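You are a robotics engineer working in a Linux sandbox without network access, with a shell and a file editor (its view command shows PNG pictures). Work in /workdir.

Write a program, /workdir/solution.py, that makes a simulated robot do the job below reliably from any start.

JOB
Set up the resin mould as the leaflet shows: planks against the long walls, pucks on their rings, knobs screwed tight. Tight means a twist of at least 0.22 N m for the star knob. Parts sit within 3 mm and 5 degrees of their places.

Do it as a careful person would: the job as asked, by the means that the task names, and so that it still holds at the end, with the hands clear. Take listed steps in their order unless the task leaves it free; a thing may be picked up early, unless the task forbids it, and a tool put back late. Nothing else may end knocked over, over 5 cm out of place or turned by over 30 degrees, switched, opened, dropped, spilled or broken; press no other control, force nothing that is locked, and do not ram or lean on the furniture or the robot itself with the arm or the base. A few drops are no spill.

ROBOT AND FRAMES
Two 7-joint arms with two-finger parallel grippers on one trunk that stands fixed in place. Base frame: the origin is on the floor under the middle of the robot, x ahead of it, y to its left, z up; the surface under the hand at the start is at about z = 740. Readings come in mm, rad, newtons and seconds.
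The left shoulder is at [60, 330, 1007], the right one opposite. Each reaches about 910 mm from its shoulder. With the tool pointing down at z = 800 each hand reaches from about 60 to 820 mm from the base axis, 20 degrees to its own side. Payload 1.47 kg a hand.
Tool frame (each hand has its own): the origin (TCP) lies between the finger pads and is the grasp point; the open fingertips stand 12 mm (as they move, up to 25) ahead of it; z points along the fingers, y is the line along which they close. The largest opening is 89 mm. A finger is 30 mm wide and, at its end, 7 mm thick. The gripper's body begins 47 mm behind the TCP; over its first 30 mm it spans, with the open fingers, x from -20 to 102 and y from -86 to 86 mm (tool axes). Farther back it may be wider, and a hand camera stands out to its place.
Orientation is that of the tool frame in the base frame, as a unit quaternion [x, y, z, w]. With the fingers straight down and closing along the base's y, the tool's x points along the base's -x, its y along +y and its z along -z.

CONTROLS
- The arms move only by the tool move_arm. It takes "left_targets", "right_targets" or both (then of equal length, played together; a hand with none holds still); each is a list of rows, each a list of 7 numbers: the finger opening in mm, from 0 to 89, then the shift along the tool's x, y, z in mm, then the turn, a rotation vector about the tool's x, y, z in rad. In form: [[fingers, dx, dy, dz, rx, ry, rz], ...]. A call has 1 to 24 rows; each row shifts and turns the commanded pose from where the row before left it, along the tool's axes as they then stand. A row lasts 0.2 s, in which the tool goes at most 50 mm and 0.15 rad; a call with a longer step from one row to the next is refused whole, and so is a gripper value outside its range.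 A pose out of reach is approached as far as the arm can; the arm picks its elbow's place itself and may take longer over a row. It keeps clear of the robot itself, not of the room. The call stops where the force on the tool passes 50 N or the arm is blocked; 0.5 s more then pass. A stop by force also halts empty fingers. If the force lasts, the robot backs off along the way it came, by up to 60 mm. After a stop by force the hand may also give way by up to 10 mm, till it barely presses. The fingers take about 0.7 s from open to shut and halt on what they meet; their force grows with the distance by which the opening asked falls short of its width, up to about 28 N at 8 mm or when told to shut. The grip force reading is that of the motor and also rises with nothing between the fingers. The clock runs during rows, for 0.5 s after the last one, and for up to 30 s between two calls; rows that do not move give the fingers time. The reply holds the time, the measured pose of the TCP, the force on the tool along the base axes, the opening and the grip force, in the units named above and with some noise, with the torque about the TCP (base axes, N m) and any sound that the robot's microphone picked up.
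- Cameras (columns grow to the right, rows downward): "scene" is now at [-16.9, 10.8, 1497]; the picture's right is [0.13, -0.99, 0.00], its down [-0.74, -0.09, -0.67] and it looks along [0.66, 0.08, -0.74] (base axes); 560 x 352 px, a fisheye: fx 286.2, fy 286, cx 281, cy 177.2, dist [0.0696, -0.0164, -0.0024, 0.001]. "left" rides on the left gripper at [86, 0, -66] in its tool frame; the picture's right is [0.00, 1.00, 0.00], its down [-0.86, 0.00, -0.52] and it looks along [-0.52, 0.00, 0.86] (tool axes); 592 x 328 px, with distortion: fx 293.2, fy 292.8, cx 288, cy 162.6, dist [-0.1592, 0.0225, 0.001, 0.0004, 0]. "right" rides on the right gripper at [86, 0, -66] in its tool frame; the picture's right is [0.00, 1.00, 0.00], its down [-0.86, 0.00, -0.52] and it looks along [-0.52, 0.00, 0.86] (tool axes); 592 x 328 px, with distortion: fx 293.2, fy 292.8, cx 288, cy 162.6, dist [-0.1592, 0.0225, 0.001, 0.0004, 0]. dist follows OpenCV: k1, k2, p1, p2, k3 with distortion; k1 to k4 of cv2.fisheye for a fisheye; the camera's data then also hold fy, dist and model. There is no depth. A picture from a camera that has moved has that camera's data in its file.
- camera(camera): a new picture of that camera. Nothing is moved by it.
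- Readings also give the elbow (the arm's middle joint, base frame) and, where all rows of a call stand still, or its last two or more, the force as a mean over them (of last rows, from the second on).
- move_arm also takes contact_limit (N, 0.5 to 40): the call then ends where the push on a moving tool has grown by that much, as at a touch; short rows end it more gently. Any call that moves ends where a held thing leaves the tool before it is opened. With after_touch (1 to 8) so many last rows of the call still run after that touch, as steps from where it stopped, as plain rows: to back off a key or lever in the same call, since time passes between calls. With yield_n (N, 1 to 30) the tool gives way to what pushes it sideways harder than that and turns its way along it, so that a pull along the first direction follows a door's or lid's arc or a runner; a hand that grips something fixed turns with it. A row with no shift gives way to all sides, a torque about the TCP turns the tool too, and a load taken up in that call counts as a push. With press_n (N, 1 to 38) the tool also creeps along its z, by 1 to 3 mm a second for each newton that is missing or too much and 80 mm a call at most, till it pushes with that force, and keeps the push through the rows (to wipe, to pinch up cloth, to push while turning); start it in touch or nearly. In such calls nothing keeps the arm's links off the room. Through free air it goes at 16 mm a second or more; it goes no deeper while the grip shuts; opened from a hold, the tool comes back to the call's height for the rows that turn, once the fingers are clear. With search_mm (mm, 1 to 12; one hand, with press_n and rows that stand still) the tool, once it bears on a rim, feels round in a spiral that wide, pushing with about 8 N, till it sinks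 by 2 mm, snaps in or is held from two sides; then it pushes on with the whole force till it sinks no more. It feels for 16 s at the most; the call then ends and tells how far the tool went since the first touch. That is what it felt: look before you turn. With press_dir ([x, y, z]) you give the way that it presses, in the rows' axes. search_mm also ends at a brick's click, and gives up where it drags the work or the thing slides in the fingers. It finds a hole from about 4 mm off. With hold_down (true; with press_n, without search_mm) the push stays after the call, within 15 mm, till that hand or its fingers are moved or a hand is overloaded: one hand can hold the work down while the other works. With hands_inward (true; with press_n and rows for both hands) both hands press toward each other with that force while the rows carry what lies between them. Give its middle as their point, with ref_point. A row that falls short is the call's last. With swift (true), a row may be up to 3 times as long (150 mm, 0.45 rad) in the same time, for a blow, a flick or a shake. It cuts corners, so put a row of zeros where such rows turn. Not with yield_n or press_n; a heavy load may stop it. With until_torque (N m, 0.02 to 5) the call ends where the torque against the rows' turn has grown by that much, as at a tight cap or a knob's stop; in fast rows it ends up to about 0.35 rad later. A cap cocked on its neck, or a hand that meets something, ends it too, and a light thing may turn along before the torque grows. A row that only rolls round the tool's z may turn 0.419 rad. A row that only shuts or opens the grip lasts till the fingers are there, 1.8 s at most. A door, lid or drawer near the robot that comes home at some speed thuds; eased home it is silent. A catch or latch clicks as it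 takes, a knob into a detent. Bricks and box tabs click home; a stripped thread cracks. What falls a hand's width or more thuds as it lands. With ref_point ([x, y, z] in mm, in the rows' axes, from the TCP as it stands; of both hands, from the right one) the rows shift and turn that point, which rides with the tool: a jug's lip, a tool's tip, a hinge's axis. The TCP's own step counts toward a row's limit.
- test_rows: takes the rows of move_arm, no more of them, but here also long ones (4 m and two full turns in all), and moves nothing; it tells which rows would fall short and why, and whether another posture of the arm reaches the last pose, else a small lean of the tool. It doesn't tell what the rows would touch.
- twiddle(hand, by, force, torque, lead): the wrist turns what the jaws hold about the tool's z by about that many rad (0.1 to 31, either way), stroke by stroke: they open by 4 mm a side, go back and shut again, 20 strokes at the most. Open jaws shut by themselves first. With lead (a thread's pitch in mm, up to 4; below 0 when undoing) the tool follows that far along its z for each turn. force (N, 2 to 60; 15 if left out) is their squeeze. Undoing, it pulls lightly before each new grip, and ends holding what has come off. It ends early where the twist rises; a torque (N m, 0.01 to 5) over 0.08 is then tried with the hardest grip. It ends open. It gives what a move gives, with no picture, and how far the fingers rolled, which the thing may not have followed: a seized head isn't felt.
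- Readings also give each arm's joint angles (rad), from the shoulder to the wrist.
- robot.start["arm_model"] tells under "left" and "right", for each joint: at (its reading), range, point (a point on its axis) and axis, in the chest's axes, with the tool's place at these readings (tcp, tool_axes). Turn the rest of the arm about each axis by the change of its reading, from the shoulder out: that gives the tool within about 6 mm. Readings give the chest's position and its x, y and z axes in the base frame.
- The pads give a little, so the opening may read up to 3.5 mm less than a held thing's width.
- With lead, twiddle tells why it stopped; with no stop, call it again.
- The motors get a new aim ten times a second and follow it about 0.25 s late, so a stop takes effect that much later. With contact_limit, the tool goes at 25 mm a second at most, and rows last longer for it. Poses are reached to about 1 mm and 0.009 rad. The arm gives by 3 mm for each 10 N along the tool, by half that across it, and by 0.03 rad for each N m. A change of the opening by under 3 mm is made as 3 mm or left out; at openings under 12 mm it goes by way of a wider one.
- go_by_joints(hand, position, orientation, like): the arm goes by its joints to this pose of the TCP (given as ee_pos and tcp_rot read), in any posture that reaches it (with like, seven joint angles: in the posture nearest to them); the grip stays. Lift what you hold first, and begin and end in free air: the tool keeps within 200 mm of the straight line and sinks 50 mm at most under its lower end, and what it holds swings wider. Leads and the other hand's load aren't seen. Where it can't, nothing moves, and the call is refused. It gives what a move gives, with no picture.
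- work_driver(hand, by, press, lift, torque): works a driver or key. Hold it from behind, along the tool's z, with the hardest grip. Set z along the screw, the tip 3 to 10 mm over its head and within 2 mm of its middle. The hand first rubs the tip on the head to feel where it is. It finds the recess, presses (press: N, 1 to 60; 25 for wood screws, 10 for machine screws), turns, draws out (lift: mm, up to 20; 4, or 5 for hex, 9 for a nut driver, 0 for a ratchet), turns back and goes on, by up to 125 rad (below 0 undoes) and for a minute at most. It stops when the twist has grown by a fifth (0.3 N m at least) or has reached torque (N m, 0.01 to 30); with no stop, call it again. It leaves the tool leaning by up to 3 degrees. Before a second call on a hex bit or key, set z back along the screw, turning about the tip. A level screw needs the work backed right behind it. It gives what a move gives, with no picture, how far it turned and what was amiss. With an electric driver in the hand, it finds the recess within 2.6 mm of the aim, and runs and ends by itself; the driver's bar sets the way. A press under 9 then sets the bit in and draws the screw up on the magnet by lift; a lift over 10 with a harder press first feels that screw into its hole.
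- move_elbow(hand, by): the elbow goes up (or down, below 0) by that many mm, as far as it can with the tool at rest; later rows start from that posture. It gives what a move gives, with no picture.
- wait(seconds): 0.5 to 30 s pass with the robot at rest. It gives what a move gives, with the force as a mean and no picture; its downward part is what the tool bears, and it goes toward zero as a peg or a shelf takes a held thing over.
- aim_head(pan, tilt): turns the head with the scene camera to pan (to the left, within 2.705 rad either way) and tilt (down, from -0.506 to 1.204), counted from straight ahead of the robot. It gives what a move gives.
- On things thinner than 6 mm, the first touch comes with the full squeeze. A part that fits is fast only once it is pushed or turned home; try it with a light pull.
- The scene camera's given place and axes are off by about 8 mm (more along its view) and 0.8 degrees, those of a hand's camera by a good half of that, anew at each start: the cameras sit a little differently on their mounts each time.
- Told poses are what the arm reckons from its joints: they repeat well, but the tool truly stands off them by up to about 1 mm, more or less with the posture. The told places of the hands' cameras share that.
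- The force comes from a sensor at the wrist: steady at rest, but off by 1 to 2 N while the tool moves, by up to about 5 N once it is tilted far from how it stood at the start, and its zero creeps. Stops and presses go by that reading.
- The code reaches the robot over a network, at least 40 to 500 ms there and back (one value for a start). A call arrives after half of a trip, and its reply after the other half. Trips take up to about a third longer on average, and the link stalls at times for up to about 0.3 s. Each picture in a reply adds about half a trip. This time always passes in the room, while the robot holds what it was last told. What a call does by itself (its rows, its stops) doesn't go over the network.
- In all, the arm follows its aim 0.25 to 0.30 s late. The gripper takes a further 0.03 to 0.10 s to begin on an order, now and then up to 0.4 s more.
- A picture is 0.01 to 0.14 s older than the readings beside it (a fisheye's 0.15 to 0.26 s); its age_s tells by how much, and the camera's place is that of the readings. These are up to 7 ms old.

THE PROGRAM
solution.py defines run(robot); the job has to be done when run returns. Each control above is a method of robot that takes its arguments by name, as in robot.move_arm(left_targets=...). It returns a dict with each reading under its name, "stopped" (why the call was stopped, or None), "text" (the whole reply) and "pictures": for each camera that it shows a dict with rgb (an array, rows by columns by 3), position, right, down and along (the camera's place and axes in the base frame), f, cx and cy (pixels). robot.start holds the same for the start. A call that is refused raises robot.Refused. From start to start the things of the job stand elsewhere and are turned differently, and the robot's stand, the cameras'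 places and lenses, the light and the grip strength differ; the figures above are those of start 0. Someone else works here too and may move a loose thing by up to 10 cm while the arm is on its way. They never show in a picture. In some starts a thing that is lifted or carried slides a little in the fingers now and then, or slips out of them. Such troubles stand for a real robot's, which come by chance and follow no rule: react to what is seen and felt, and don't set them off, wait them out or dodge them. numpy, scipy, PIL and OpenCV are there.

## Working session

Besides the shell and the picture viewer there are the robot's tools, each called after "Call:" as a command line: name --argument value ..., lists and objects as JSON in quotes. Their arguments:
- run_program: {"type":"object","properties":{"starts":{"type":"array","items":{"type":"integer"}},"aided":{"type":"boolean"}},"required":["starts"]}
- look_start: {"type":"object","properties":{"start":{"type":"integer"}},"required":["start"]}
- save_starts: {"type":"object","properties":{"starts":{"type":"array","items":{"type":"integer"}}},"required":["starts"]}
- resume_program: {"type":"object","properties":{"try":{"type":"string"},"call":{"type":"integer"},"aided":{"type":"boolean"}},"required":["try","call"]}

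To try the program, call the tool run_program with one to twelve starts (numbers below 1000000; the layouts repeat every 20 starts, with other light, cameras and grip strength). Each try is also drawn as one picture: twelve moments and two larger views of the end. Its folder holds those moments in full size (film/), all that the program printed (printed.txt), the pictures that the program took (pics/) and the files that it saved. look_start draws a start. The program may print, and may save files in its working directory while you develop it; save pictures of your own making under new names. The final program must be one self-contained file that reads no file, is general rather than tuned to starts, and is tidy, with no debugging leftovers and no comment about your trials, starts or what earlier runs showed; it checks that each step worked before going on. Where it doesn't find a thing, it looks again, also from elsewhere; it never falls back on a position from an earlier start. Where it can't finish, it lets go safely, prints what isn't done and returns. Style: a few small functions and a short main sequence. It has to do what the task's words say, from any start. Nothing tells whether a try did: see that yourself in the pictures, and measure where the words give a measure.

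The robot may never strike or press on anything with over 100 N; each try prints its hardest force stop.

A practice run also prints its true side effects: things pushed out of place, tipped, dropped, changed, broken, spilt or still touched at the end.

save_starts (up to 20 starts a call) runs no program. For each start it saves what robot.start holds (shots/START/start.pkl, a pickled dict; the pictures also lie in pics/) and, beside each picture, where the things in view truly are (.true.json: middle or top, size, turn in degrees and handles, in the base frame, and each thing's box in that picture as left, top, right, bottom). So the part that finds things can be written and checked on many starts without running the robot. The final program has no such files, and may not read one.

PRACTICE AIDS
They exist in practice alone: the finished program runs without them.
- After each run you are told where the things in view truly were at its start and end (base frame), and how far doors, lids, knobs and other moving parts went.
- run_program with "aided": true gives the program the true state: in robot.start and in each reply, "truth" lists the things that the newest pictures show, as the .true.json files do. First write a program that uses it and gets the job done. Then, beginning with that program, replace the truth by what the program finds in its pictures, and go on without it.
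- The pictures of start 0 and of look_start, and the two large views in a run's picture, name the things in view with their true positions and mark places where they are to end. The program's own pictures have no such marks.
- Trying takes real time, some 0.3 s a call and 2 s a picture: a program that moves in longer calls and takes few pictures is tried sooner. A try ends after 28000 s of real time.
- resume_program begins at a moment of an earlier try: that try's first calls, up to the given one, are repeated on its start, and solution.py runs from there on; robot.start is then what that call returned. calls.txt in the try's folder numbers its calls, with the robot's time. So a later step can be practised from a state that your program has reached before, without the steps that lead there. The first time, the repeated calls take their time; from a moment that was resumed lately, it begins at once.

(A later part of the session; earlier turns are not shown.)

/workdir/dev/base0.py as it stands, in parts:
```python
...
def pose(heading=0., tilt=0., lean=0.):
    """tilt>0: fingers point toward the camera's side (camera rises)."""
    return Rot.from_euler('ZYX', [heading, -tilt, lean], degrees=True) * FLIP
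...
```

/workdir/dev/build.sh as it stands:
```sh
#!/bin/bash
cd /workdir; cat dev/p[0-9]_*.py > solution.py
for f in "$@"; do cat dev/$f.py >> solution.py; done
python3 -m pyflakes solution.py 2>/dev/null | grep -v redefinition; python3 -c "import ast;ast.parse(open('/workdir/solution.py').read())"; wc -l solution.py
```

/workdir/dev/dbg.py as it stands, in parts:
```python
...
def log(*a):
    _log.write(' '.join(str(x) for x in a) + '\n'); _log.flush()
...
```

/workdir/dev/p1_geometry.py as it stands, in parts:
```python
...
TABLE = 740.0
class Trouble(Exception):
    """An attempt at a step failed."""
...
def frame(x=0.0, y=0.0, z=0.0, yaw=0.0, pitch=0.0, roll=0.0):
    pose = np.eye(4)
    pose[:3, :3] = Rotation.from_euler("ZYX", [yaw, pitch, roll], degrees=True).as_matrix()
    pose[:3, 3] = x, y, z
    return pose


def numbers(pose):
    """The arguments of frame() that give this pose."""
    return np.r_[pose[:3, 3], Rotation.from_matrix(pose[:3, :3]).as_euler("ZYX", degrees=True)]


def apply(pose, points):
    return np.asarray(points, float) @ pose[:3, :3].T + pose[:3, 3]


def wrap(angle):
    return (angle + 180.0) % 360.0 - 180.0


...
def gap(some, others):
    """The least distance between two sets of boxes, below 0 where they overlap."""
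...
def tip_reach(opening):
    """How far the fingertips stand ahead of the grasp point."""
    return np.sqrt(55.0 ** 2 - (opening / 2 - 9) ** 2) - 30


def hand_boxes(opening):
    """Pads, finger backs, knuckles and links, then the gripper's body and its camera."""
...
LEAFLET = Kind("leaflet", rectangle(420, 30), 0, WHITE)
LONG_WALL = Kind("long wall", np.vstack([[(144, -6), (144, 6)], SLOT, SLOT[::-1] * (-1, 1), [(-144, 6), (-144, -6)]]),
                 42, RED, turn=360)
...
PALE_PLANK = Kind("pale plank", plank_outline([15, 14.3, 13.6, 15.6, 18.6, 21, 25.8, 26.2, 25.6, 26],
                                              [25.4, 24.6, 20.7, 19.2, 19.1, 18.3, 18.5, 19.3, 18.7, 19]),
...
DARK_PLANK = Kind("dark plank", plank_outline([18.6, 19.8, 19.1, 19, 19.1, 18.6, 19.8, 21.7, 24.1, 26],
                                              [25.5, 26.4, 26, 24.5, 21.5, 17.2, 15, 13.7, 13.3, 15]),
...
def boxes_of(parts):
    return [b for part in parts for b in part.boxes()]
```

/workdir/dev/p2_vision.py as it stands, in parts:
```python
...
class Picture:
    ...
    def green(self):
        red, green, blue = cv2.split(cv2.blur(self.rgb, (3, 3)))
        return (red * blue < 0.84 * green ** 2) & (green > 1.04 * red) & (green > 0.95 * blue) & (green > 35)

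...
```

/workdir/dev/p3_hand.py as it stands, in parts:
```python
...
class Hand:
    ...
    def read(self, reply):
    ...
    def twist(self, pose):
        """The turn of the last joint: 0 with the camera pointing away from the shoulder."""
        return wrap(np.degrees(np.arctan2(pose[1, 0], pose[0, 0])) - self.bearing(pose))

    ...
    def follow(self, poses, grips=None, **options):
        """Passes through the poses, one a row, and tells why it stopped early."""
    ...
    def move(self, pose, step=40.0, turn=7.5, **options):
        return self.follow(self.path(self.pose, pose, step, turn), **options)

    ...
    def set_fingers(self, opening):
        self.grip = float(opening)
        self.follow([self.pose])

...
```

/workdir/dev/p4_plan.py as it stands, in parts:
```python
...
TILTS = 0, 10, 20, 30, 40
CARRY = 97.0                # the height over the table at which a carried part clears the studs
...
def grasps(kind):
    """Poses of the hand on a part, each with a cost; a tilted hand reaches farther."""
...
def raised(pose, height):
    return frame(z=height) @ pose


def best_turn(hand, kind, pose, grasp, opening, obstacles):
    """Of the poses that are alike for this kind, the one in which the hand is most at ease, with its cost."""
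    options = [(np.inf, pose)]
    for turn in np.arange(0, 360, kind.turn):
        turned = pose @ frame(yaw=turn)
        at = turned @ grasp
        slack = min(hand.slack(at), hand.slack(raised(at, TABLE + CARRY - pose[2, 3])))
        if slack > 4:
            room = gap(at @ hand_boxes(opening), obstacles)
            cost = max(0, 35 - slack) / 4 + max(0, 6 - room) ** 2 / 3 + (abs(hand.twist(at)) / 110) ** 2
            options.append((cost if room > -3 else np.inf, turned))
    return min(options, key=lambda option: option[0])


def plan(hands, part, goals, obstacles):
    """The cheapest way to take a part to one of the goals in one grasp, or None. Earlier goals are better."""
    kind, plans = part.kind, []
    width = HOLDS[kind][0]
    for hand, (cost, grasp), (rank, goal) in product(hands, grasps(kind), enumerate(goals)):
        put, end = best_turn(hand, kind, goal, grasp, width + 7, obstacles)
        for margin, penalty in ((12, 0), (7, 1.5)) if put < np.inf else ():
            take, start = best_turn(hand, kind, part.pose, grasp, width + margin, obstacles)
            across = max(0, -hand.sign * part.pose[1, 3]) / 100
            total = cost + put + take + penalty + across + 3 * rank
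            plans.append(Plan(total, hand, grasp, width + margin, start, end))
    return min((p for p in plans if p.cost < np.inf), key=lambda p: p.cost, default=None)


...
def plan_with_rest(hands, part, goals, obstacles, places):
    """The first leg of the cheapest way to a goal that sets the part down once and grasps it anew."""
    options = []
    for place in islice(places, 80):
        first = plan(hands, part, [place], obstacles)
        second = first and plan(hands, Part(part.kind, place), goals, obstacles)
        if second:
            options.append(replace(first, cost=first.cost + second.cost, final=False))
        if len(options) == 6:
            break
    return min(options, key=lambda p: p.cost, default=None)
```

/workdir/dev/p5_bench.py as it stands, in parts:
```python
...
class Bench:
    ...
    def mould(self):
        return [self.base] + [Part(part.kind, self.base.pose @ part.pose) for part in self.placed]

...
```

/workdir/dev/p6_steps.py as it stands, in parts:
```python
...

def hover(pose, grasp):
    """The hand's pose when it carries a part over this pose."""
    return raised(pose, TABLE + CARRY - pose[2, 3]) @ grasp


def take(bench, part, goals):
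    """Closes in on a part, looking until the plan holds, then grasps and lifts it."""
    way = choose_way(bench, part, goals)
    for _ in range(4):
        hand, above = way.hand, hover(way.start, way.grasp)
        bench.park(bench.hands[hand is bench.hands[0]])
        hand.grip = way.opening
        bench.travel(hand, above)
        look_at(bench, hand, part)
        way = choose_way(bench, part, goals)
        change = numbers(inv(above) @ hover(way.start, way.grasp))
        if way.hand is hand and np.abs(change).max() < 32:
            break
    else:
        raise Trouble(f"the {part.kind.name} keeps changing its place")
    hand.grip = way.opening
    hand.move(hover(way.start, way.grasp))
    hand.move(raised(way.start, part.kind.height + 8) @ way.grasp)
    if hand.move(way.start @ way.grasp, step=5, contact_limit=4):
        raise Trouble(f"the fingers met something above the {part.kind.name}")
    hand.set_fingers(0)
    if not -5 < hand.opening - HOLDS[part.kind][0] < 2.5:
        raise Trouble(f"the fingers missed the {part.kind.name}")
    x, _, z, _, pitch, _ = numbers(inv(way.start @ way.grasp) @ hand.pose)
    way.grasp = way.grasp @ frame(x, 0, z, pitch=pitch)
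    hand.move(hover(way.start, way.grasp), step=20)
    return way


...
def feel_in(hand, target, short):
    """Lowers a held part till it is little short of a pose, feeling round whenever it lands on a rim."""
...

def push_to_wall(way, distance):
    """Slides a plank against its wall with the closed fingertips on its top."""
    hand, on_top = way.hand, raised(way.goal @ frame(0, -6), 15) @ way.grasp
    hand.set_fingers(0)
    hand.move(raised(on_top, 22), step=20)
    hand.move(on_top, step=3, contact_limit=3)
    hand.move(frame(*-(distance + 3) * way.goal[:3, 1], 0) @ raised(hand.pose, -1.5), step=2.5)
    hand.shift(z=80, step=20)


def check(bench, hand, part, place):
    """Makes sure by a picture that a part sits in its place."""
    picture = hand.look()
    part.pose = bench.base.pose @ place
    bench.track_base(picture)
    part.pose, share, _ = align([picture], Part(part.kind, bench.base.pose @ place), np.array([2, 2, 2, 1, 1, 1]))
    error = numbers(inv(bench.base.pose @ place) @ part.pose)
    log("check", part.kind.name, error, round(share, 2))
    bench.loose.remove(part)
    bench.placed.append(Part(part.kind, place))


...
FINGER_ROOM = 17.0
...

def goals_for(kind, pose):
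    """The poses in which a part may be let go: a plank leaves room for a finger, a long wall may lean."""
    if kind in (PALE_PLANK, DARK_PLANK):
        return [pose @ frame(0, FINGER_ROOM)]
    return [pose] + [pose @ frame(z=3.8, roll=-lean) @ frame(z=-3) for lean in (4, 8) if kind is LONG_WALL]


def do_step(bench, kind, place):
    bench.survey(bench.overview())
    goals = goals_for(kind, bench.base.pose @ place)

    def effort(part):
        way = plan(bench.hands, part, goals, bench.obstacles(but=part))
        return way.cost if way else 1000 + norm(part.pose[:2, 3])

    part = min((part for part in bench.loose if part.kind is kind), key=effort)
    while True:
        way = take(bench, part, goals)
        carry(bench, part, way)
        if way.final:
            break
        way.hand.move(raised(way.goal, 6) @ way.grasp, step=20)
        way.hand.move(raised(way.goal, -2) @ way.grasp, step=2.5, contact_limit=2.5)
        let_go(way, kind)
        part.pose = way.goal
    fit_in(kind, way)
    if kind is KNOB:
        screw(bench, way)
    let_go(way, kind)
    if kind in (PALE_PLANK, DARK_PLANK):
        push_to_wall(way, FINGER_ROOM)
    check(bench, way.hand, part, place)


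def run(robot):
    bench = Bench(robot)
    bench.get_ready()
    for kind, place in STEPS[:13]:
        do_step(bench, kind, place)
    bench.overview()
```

View /workdir/tmp/a.png

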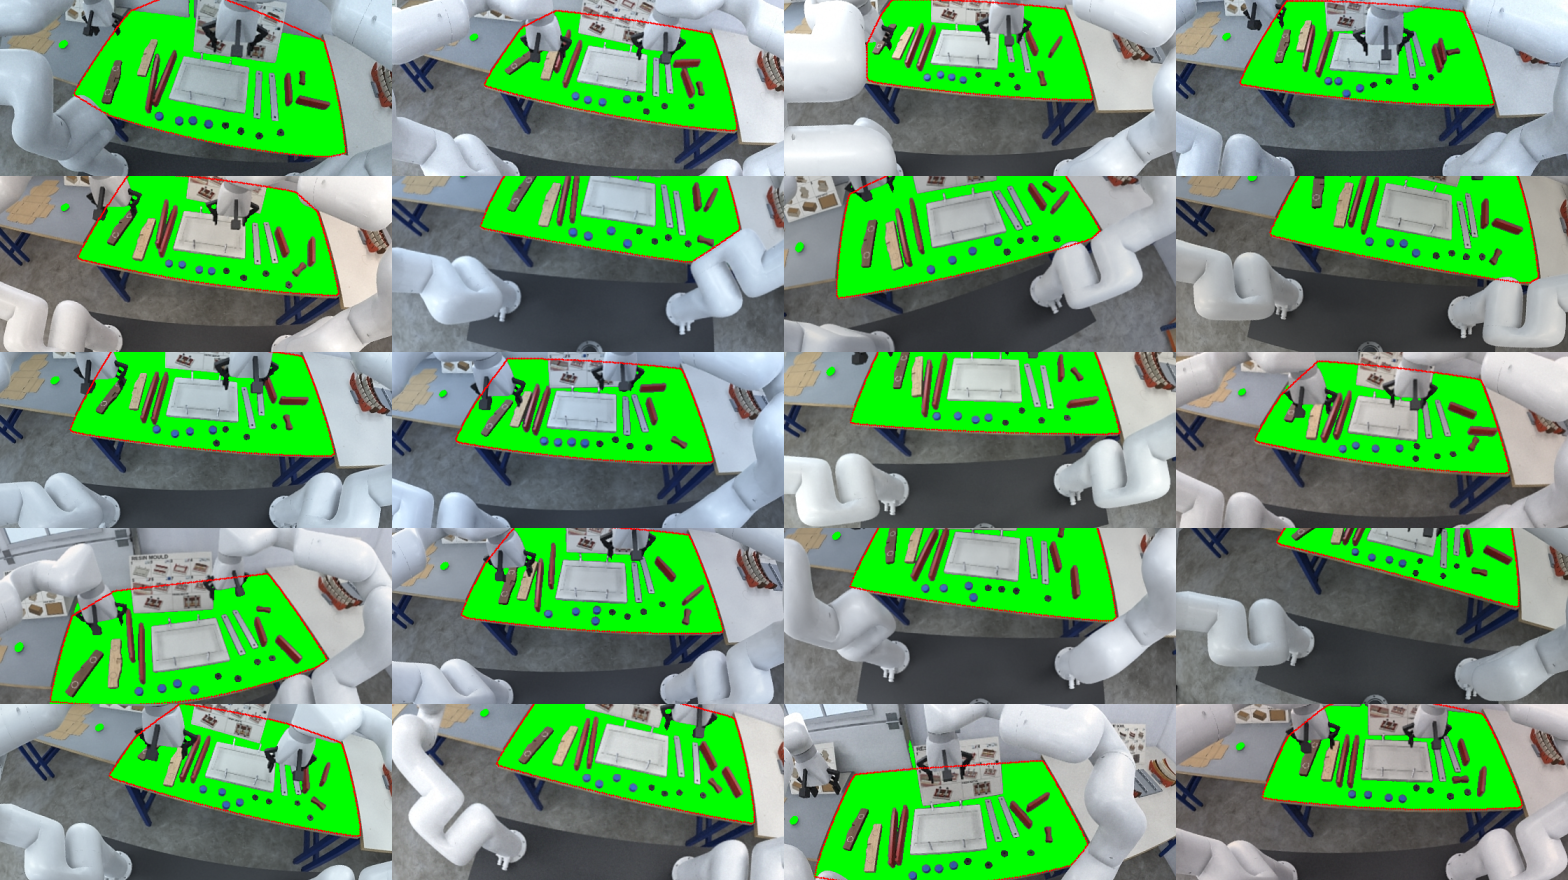

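```bash
cd /workdir; python3 - <<'EOF'
s=open('/workdir/dev/p2_vision.py').read()
s=s.replace("(green > 1.04 * red) & (green > 0.95 * blue)","(green > red) & (green > 0.88 * blue)")
open('/workdir/dev/p2_vision.py','w').write(s)

s=open('/workdir/dev/p4_plan.py').read()
s=s.replace("def best_turn(hand, kind, pose, grasp, opening, obstacles):","def best_turn(hand, kind, pose, grasp, opening, obstacles, swing=0):")
s=s.replace("""        slack = min(hand.slack(at), hand.slack(raised(at, TABLE + CARRY - pose[2, 3])))
""","""        swung = [turned @ frame(yaw=yaw) @ grasp for yaw in {-swing, swing}]
        slack = min(map(hand.slack, swung + [hover(turned, grasp)]))
""")
s=s.replace('''def best_turn(''','''def hover(pose, grasp):
    """The hand's pose when it carries a part over this pose."""
    return raised(pose, TABLE + CARRY - pose[2, 3]) @ grasp


def best_turn(''')
s=s.replace(" Earlier goals are better.","  Each goal comes with a cost.")
s=s.replace("(rank, goal) in product(hands, grasps(kind), enumerate(goals))","(extra, goal) in product(hands, grasps(kind), goals)")
s=s.replace("put, end = best_turn(hand, kind, goal, grasp, width + 7, obstacles)","""swing = 36 if kind is KNOB and goal[2, 3] > TABLE + 30 else 0
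        put, end = best_turn(hand, kind, goal, grasp, width + 7, obstacles, swing)""")
s=s.replace("3 * rank","extra").replace("plan(hands, part, [place], obstacles)","plan(hands, part, [(0, place)], obstacles)")
open('/workdir/dev/p4_plan.py','w').write(s)

s=open('/workdir/dev/p6_steps.py').read()
a=s.index("def hover("); b=s.index("def take(")
s=s[:a]+s[b:]
a=s.index("def push_to_wall"); b=s.index("def check(")
s=s[:a]+'''def push_to_wall(bench, hand, start, goal):
    """Pushes a plank against its wall with the closed fingertips at the middle of its live edge."""
    heading = 0 if hand.pose[:2, 0] @ goal[:2, 0] > 0 else 180
    for tilt in TILTS:
        tips = frame(0, 33, 12.5 + 15 * np.sin(np.radians(tilt)), heading, -tilt) @ frame(z=tip_reach(0))
        if min(hand.slack(goal @ tips), hand.slack(hover(goal, tips))) > 12:
            break
    begin = goal @ frame(0, apply(inv(goal), start[:3, 3])[1] + 2.5)
    hand.grip = 0.0
    hand.move(hover(begin, tips))
    hand.move(raised(begin, 14) @ tips, step=20)
    if not feel_in(hand, begin @ tips, 3):
        raise Trouble("the fingers don't get in beside the plank")
    hand.move(goal @ frame(0, -1.3) @ tips, step=2.5)
    hand.move(goal @ frame(0, 3) @ tips)
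    hand.move(hover(goal @ frame(0, 3), tips), step=20)


def free_arc(hand, knob, grasp, obstacles):
    """Between which turns about a knob's axis the hand can hold it."""
    def free(yaw):
        at = knob @ frame(yaw=yaw) @ grasp
        return hand.slack(at) > 6 and abs(hand.twist(at)) < 140 and gap(at @ hand_boxes(46), obstacles) > 2

    ends = [next((yaw for yaw in range(0, 240, 5) if not free(side * yaw)), 240) - 5 for side in (-1, 1)]
    return -ends[0], ends[1]


def twist_on(hand, axis):
    """The torque with which a knob resists being turned clockwise."""
    return hand.torque[2] + np.cross((hand.pose[:3, 3] - axis) / 1000, hand.force)[2]


def screw(bench, way):
    hand, knob = way.hand, way.goal @ frame(yaw=numbers(inv(way.goal) @ way.hand.pose @ inv(way.grasp))[3])
    hand.move(raised(knob, 2) @ way.grasp, step=2, contact_limit=3)
    log("touch", numbers(inv(knob) @ hand.pose @ inv(way.grasp)))
    hand.set_fingers(46)
    arcs = [(free_arc(hand, knob, grasp, boxes_of(bench.mould() + [p for p in bench.loose if p.kind is LEAFLET])), grasp) for _, grasp in grasps(KNOB)]
    (low, high), grasp = max(arcs, key=lambda arc: arc[0][1] - arc[0][0])
    stroke = min((high - low) // 60 * 60, 180)
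    log("arcs", [a[0] for a in arcs], stroke)
    way.grasp, yaw, total = grasp, 0, 0

    def turn_to(end, step, sink=0.0, **options):
        start = numbers(inv(knob) @ hand.pose @ inv(grasp))[3]
        start = end + wrap(start - end - (yaw - end)) + (yaw - end)
        count = int(abs(end - start) / step) + 1
        return hand.follow([knob @ frame(0, 0, -sink * i / count, start + (end - start) * i / count) @ grasp
                            for i in range(1, count + 1)], **options)

    hand.move(knob @ grasp)
    first = (high - stroke) // 60 * 60
    low = max(low, min(high - stroke, -stroke // 2))
    for _ in range(60):
        if yaw - low >= 10:
            hand.set_fingers(0)
            stopped = turn_to(low, 5, sink=1.25 * (yaw - low) / 360, until_torque=0.1)
            now = yaw + wrap(numbers(inv(knob) @ hand.pose @ inv(grasp))[3] - (yaw + low) / 2) + (low - yaw) / 2
            total, yaw = total + yaw - now, now
            log("turned", round(total), round(twist_on(hand, knob[:3, 3]), 3), stopped)
            if stopped:
                for _ in range(14):
                    if twist_on(hand, knob[:3, 3]) > 0.38 or yaw < low - 20:
                        break
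                    turn_to(yaw - 2, 2)
                    yaw -= 2
                    hand.read(hand.robot.wait(seconds=0.5))
                    log("   step", round(yaw, 1), round(numbers(inv(knob) @ hand.pose @ inv(grasp))[3], 1), round(twist_on(hand, knob[:3, 3]), 3), hand.opening)
                if twist_on(hand, knob[:3, 3]) > 0.3:
                    way.goal = knob @ frame(yaw=yaw)
                    return
            hand.set_fingers(46)
        back = yaw + 60 * ((low + stroke + 3 - yaw) // 60)
        turn_to(back, 20, swift=True)
        yaw = back


'''+s[b:]
s=s.replace("push_to_wall(way, FINGER_ROOM)","push_to_wall(bench, way.hand, way.goal, way.goal @ frame(0, -FINGER_ROOM))")
a=s.index("def goals_for"); b=s.index("def do_step")
s=s[:a]+'''def goals_for(kind, pose):
    """The poses in which a part may be let go, with costs: a plank leaves room for a finger, a long wall may lean."""
    if kind in (PALE_PLANK, DARK_PLANK):
        return [(0, pose @ frame(0, FINGER_ROOM))]
    if kind is LONG_WALL:
        return [(0, pose)] + [(0.75 * lean, pose @ frame(z=3.8, roll=-lean) @ frame(z=-3)) for lean in (4, 8)]
    return [(0, pose @ frame(yaw=yaw)) for yaw in ((0, 20, 40) if kind is KNOB else (0,))]


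'''+s[b:]
s=s.replace("STEPS[:13]","STEPS")
open('/workdir/dev/p6_steps.py','w').write(s)
EOF
dev/build.sh dbg
```

```text
1022 solution.py
```

Call:
run_program --starts '[0,4]' --aided true

```text
start 0: the program ran to its end; ended at 248 s after 121 calls; force stops 0; side effects: mould end is still touched; picture: runs/011_start0/film.png
truly, at the start (base frame, mm): long mould wall middle [492.0, 212.0, 761.0], turned -6.0 degrees; short mould wall middle [484.0, -341.0, 761.0], turned -5.0 degrees; clamp bar middle [459.0, -202.0, 747.0], turned -6.0 degrees; long mould wall middle [458.0, 262.0, 761.0], turned 6.0 degrees; short mould wall middle [418.0, -451.0, 761.0], turned -101.0 degrees; clamp bar middle [452.0, -270.0, 747.0], turned -2.0 degrees; pale oak plank middle [606.0, 335.0, 750.0], turned 0.0 degrees; dark oak plank middle [440.0, 456.0, 750.0], turned -174.0 degrees; bow tie middle [563.0, -433.0, 748.0], turned 77.0 degrees; pressure puck middle [303.0, 200.0, 748.0], turned -90.0 degrees; pressure puck middle [295.0, 117.0, 748.0], turned 100.0 degrees; pressure puck middle [303.0, 64.0, 748.0], turned -99.0 degrees; pressure puck middle [296.0, 2.0, 748.0], turned -95.0 degrees; star knob middle [295.0, -64.0, 750.0], turned -96.0 degrees; star knob middle [276.0, -124.0, 750.0], turned -176.0 degrees; star knob middle [261.0, -195.0, 750.0], turned -56.0 degrees
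truly, at the end (base frame, mm): long mould wall middle [567.0, -2.0, 773.0], turned 84.0 degrees; short mould wall middle [503.0, 132.0, 773.0], turned -6.0 degrees; clamp bar middle [459.0, -202.0, 747.0], turned -6.0 degrees; long mould wall middle [415.0, 14.0, 773.0], turned -96.0 degrees; short mould wall middle [418.0, -451.0, 761.0], turned -101.0 degrees; clamp bar middle [452.0, -270.0, 747.0], turned -2.0 degrees; pale oak plank middle [606.0, 335.0, 750.0], turned 0.0 degrees; dark oak plank middle [440.0, 456.0, 750.0], turned -174.0 degrees; bow tie middle [563.0, -433.0, 748.0], turned 77.0 degrees; pressure puck middle [303.0, 200.0, 748.0], turned -90.0 degrees; pressure puck middle [295.0, 117.0, 748.0], turned 100.0 degrees; pressure puck middle [303.0, 64.0, 748.0], turned -99.0 degrees; pressure puck middle [296.0, 2.0, 748.0], turned -95.0 degrees; star knob middle [295.0, -64.0, 750.0], turned -96.0 degrees; star knob middle [276.0, -124.0, 750.0], turned -176.0 degrees; star knob middle [261.0, -195.0, 750.0], turned -56.0 degrees
EXC Trouble("the part doesn't go home")
calls 121 time 247.4

start 4: the program ran to its end; ended at 331 s after 178 calls; force stops 0; side effects: mould dark is still touched; mould side is still touched; picture: runs/011_start4/film.png
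truly, at the start (base frame, mm): long mould wall middle [592.0, 162.0, 761.0], turned -6.0 degrees; short mould wall middle [551.0, -379.0, 761.0], turned 5.0 degrees; clamp bar middle [550.0, -254.0, 747.0], turned -4.0 degrees; long mould wall middle [637.0, 201.0, 761.0], turned 1.0 degrees; short mould wall middle [501.0, -529.0, 761.0], turned -16.0 degrees; clamp bar middle [559.0, -326.0, 747.0], turned 1.0 degrees; pale oak plank middle [541.0, 276.0, 750.0], turned -4.0 degrees; dark oak plank middle [610.0, 410.0, 750.0], turned -16.0 degrees; bow tie middle [408.0, -444.0, 748.0], turned -141.0 degrees; pressure puck middle [412.0, 137.0, 748.0], turned -76.0 degrees; pressure puck middle [411.0, 81.0, 748.0], turned -79.0 degrees; pressure puck middle [392.0, 7.0, 748.0], turned 161.0 degrees; pressure puck middle [388.0, -45.0, 748.0], turned 14.0 degrees; star knob middle [389.0, -106.0, 750.0], turned -93.0 degrees; star knob middle [359.0, -177.0, 750.0], turned -79.0 degrees; star knob middle [381.0, -276.0, 750.0], turned -58.0 degrees
truly, at the end (base frame, mm): long mould wall middle [667.0, -51.0, 773.0], turned 84.0 degrees; short mould wall middle [578.0, -168.0, 773.0], turned -6.0 degrees; clamp bar middle [550.0, -254.0, 747.0], turned -4.0 degrees; long mould wall middle [515.0, -35.0, 773.0], turned -96.0 degrees; short mould wall middle [603.0, 83.0, 773.0], turned 174.0 degrees; clamp bar middle [559.0, -326.0, 747.0], turned 1.0 degrees; pale oak plank middle [541.0, 276.0, 750.0], turned -4.0 degrees; dark oak plank middle [624.0, -32.0, 787.0], turned 86.0 degrees; bow tie middle [408.0, -444.0, 748.0], turned -141.0 degrees; pressure puck middle [412.0, 137.0, 748.0], turned -76.0 degrees; pressure puck middle [411.0, 81.0,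 748.0], turned -79.0 degrees; pressure puck middle [392.0, 7.0, 748.0], turned 161.0 degrees; pressure puck middle [388.0, -45.0, 748.0], turned 14.0 degrees; star knob middle [389.0, -106.0, 750.0], turned -93.0 degrees; star knob middle [359.0, -177.0, 750.0], turned -79.0 degrees; star knob middle [381.0, -276.0, 750.0], turned -58.0 degrees
EXC Trouble("the part doesn't go home")
calls 178 time 330.4
```

```bash
cd /workdir; ls; ls runs | tail -20; wc -l dev/*; cat dev/p1_geometry.py
```

```text
dev
pics
runs
shots
solution.py
start0
tmp
002_start1
003_start0
004_start0
005_start0
006_start0
007_start0
008_start15
008_start2
008_start3
008_start4
008_start6
009_start0
010_start0
010_start4
011_start0
011_start4
   95 dev/base0.py
    4 dev/build.sh
   57 dev/dbg.py
    4 dev/lg.sh
   38 dev/lib.py
   25 dev/m1.py
   16 dev/m2.py
   18 dev/m3.py
   32 dev/m4.py
   69 dev/meas.py
  170 dev/p1_geometry.py
  211 dev/p2_vision.py
   88 dev/p3_hand.py
   97 dev/p4_plan.py
  104 dev/p5_bench.py
  295 dev/p6_steps.py
   17 dev/t1.py
   10 dev/t10.py
   11 dev/t11.py
   27 dev/t2.py
   19 dev/t3.py
   24 dev/t4.py
   11 dev/t5.py
   19 dev/t6.py
   15 dev/t7.py
   23 dev/t8.py
   23 dev/t9.py
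   54 dev/x_pic.pkl
   55 dev/x_tcp.pkl
 1631 total
"""Sets up the resin mould: walls, planks, bow tie, pucks, clamp bars and star knobs, in the leaflet's order.

Lengths are in mm and angles in degrees. A pose is a 4x4 matrix. A part's frame lies in the middle of its
underside, x along its length. The hand's frame is the tool's, turned so that z points up to the wrist.
"""
from dataclasses import dataclass, field, replace
from functools import cached_property
from itertools import islice, product

import cv2
import numpy as np
from numpy.linalg import inv, norm
from scipy import ndimage
from scipy.spatial.transform import Rotation

TABLE = 740.0


class Trouble(Exception):
    """An attempt at a step failed."""


# ---------------------------------------------------------------- poses and boxes

def frame(x=0.0, y=0.0, z=0.0, yaw=0.0, pitch=0.0, roll=0.0):
    pose = np.eye(4)
    pose[:3, :3] = Rotation.from_euler("ZYX", [yaw, pitch, roll], degrees=True).as_matrix()
    pose[:3, 3] = x, y, z
    return pose


def numbers(pose):
    """The arguments of frame() that give this pose."""
    return np.r_[pose[:3, 3], Rotation.from_matrix(pose[:3, :3]).as_euler("ZYX", degrees=True)]


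def apply(pose, points):
    return np.asarray(points, float) @ pose[:3, :3].T + pose[:3, 3]


def wrap(angle):
    return (angle + 180.0) % 360.0 - 180.0


def unit(vectors):
    return vectors / (norm(vectors, axis=-1, keepdims=True) + 1e-12)


def box(x0, x1, y0, y1, z0, z1):
    """A box, as the matrix that maps the cube from -1 to 1 onto it."""
    middle = frame((x0 + x1) / 2, (y0 + y1) / 2, (z0 + z1) / 2)
    return middle @ np.diag([abs(x1 - x0) / 2, abs(y1 - y0) / 2, abs(z1 - z0) / 2, 1])


def gap(some, others):
    """The least distance between two sets of boxes, below 0 where they overlap."""
    a, b = np.broadcast_arrays(np.array(some)[:, None], np.array(others)[None])
    sides = np.concatenate([a[..., :3, :3], b[..., :3, :3]], -1).swapaxes(-1, -2)
    crossed = np.cross(sides[..., :3, None, :], sides[..., None, 3:, :]).reshape(*a.shape[:2], 9, 3)
    axes = unit(np.concatenate([sides, crossed + 1e-6], -2))
    apart = np.abs(axes @ (a - b)[..., :3, 3:]).sum(-1) - np.abs(axes @ sides.swapaxes(-1, -2)).sum(-1)
    return apart.max(-1).min()


def hidden(points, eye, boxes):
    """Which of the points a box hides from the eye."""
    result = np.zeros(len(points), bool)
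    for to_cube in map(inv, boxes):
        start = apply(to_cube, eye)
        step = apply(to_cube, points) - start + 1e-9
        low, high = (-1 - start) / step, (1 - start) / step
        enter, leave = np.minimum(low, high).max(1), np.maximum(low, high).min(1)
        result |= (enter < leave) & (enter < 0.995) & (leave > 0)
    return result


def tip_reach(opening):
    """How far the fingertips stand ahead of the grasp point."""
    return np.sqrt(55.0 ** 2 - (opening / 2 - 9) ** 2) - 30


def hand_boxes(opening):
    """Pads, finger backs, knuckles and links, then the gripper's body and its camera."""
    pad, tip = opening / 2, -tip_reach(opening)
    finger = [(15, 0, 7, 0, 38), (12, 7, 13.5, 10, 38), (15, 0, 18, 38, 55), (9, 18, 52, 54, 95)]
    boxes = [box(-x, x, side * (pad + y0), side * (pad + y1), tip + z0, tip + z1)
             for x, y0, y1, z0, z1 in finger for side in (1, -1)]
    return np.array(boxes + [box(-22, 32, -56, 56, 47, 80), box(-56, 40, -56, 56, 78, 250),
                             box(70, 104, -18, 18, 58, 110)])


# ---------------------------------------------------------------- the parts

def rectangle(length, width):
    return np.array([(1, -1), (1, 1), (-1, 1), (-1, -1)]) * (length / 2, width / 2)


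def circle(radius, x=0.0, y=0.0, lobes=0.0):
    angle = np.linspace(0, 2 * np.pi, 48, endpoint=False)
    return (radius + lobes * np.cos(6 * angle))[:, None] * np.c_[np.cos(angle), np.sin(angle)] + (x, y)


def plank_outline(right, left):
    """The straight edge, and the live edge with its widths at even steps to the right and left of the pocket."""
    stations = np.linspace(119.3, 10.5, len(right))
    return np.vstack([[(119.3, -26)], np.c_[stations, right], [(14.7, 7.3), (-14.7, 7.3)],
                      np.c_[-stations[::-1], left], [(-119.3, -26)]])


@dataclass(eq=False)
class Kind:
    name: str
    outline: np.ndarray         # of the top face, anticlockwise
    height: float
    colour: tuple               # ranges of purple, blue and brightness against the table's green
    turn: float = 180           # the least turn that leaves it unchanged
    foot: float = 0.0           # the height at which its sides end
    plain: bool = True          # whether its sides have the colour of its top
    holes: list = field(default_factory=list)

    @property
    def half(self):
        return self.outline.max(0)


RED = (0.58, 9), (-9, -0.15), (-9, 9)
WHITE = (0.15, 0.6), (-0.28, 0.15), (0.2, 9)
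SLOT = np.array([(132.5, 6), (132.5, 2), (119.5, 2), (119.5, 6)])
GROOVE = np.array([(82.5, 144.5), (69.5, 144.5), (69.5, 132.5)])
GROOVES = np.vstack([GROOVE, GROOVE[::-1] * (-1, 1), -GROOVE, GROOVE[::-1] * (1, -1)])
BASE = Kind("base", rectangle(240, 320), 18, WHITE, plain=False, holes=[GROOVES, rectangle(139, 239)])
LEAFLET = Kind("leaflet", rectangle(420, 30), 0, WHITE)
LONG_WALL = Kind("long wall", np.vstack([[(144, -6), (144, 6)], SLOT, SLOT[::-1] * (-1, 1), [(-144, 6), (-144, -6)]]),
                 42, RED, turn=360)
SHORT_WALL = Kind("short wall", rectangle(147, 12), 42, RED)
PALE_PLANK = Kind("pale plank", plank_outline([15, 14.3, 13.6, 15.6, 18.6, 21, 25.8, 26.2, 25.6, 26],
                                              [25.4, 24.6, 20.7, 19.2, 19.1, 18.3, 18.5, 19.3, 18.7, 19]),
                  20, ((0.1, 0.55), (-0.9, -0.22), (0.33, 9)), turn=360, plain=False)
DARK_PLANK = Kind("dark plank", plank_outline([18.6, 19.8, 19.1, 19, 19.1, 18.6, 19.8, 21.7, 24.1, 26],
                                              [25.5, 26.4, 26, 24.5, 21.5, 17.2, 15, 13.7, 13.3, 15]),
                  20, ((0.25, 0.9), (-1.0, -0.18), (-9, 0.4)), turn=360, plain=False)
BOW_TIE = Kind("bow tie", np.array([(36, -14), (36, 14), (0, 6), (-36, 14), (-36, -14), (0, -6)]), 16,
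               ((0.45, 9), (-9, -0.3), (-9, 0.5)))
PUCK = Kind("puck", circle(13.6), 17, ((-9, 9), (0.35, 9), (-9, 9)), turn=15)
BAR = Kind("clamp bar", rectangle(244, 28), 14, ((0.22, 0.65), (-0.2, 0.2), (0.05, 9)), plain=False,
           holes=[circle(4.8, x) for x in (105, -105)])
KNOB = Kind("star knob", circle(15.9, lobes=1.4), 21, ((0.15, 0.75), (-0.3, 0.3), (-9, -0.1)),
            turn=60, foot=8.0, holes=[circle(5.15)[::8]])
STUDS = [(x, y) for x in (105, -105) for y in (68, -68)]
STUD_TOP = 81.0


@dataclass(eq=False)
class Part:
    kind: Kind
    pose: np.ndarray

    def boxes(self):
        x, y = self.kind.half
        if self.kind is LEAFLET:
            facing = frame(yaw=0 if self.pose[:2, 1] @ self.pose[:2, 3] > 0 else 180)
            return [self.pose @ facing @ frame(0, -y, 0, roll=-22) @ box(-x, x, 0, 6, 0, 300)]
        boxes = [box(-x, x, -y, y, 0, self.kind.height)]
        if self.kind is BASE:
            boxes += [box(x - 4, x + 4, y - 4, y + 4, 0, STUD_TOP) for x, y in STUDS]
        return list(self.pose @ np.array(boxes))


def boxes_of(parts):
    return [b for part in parts for b in part.boxes()]
```

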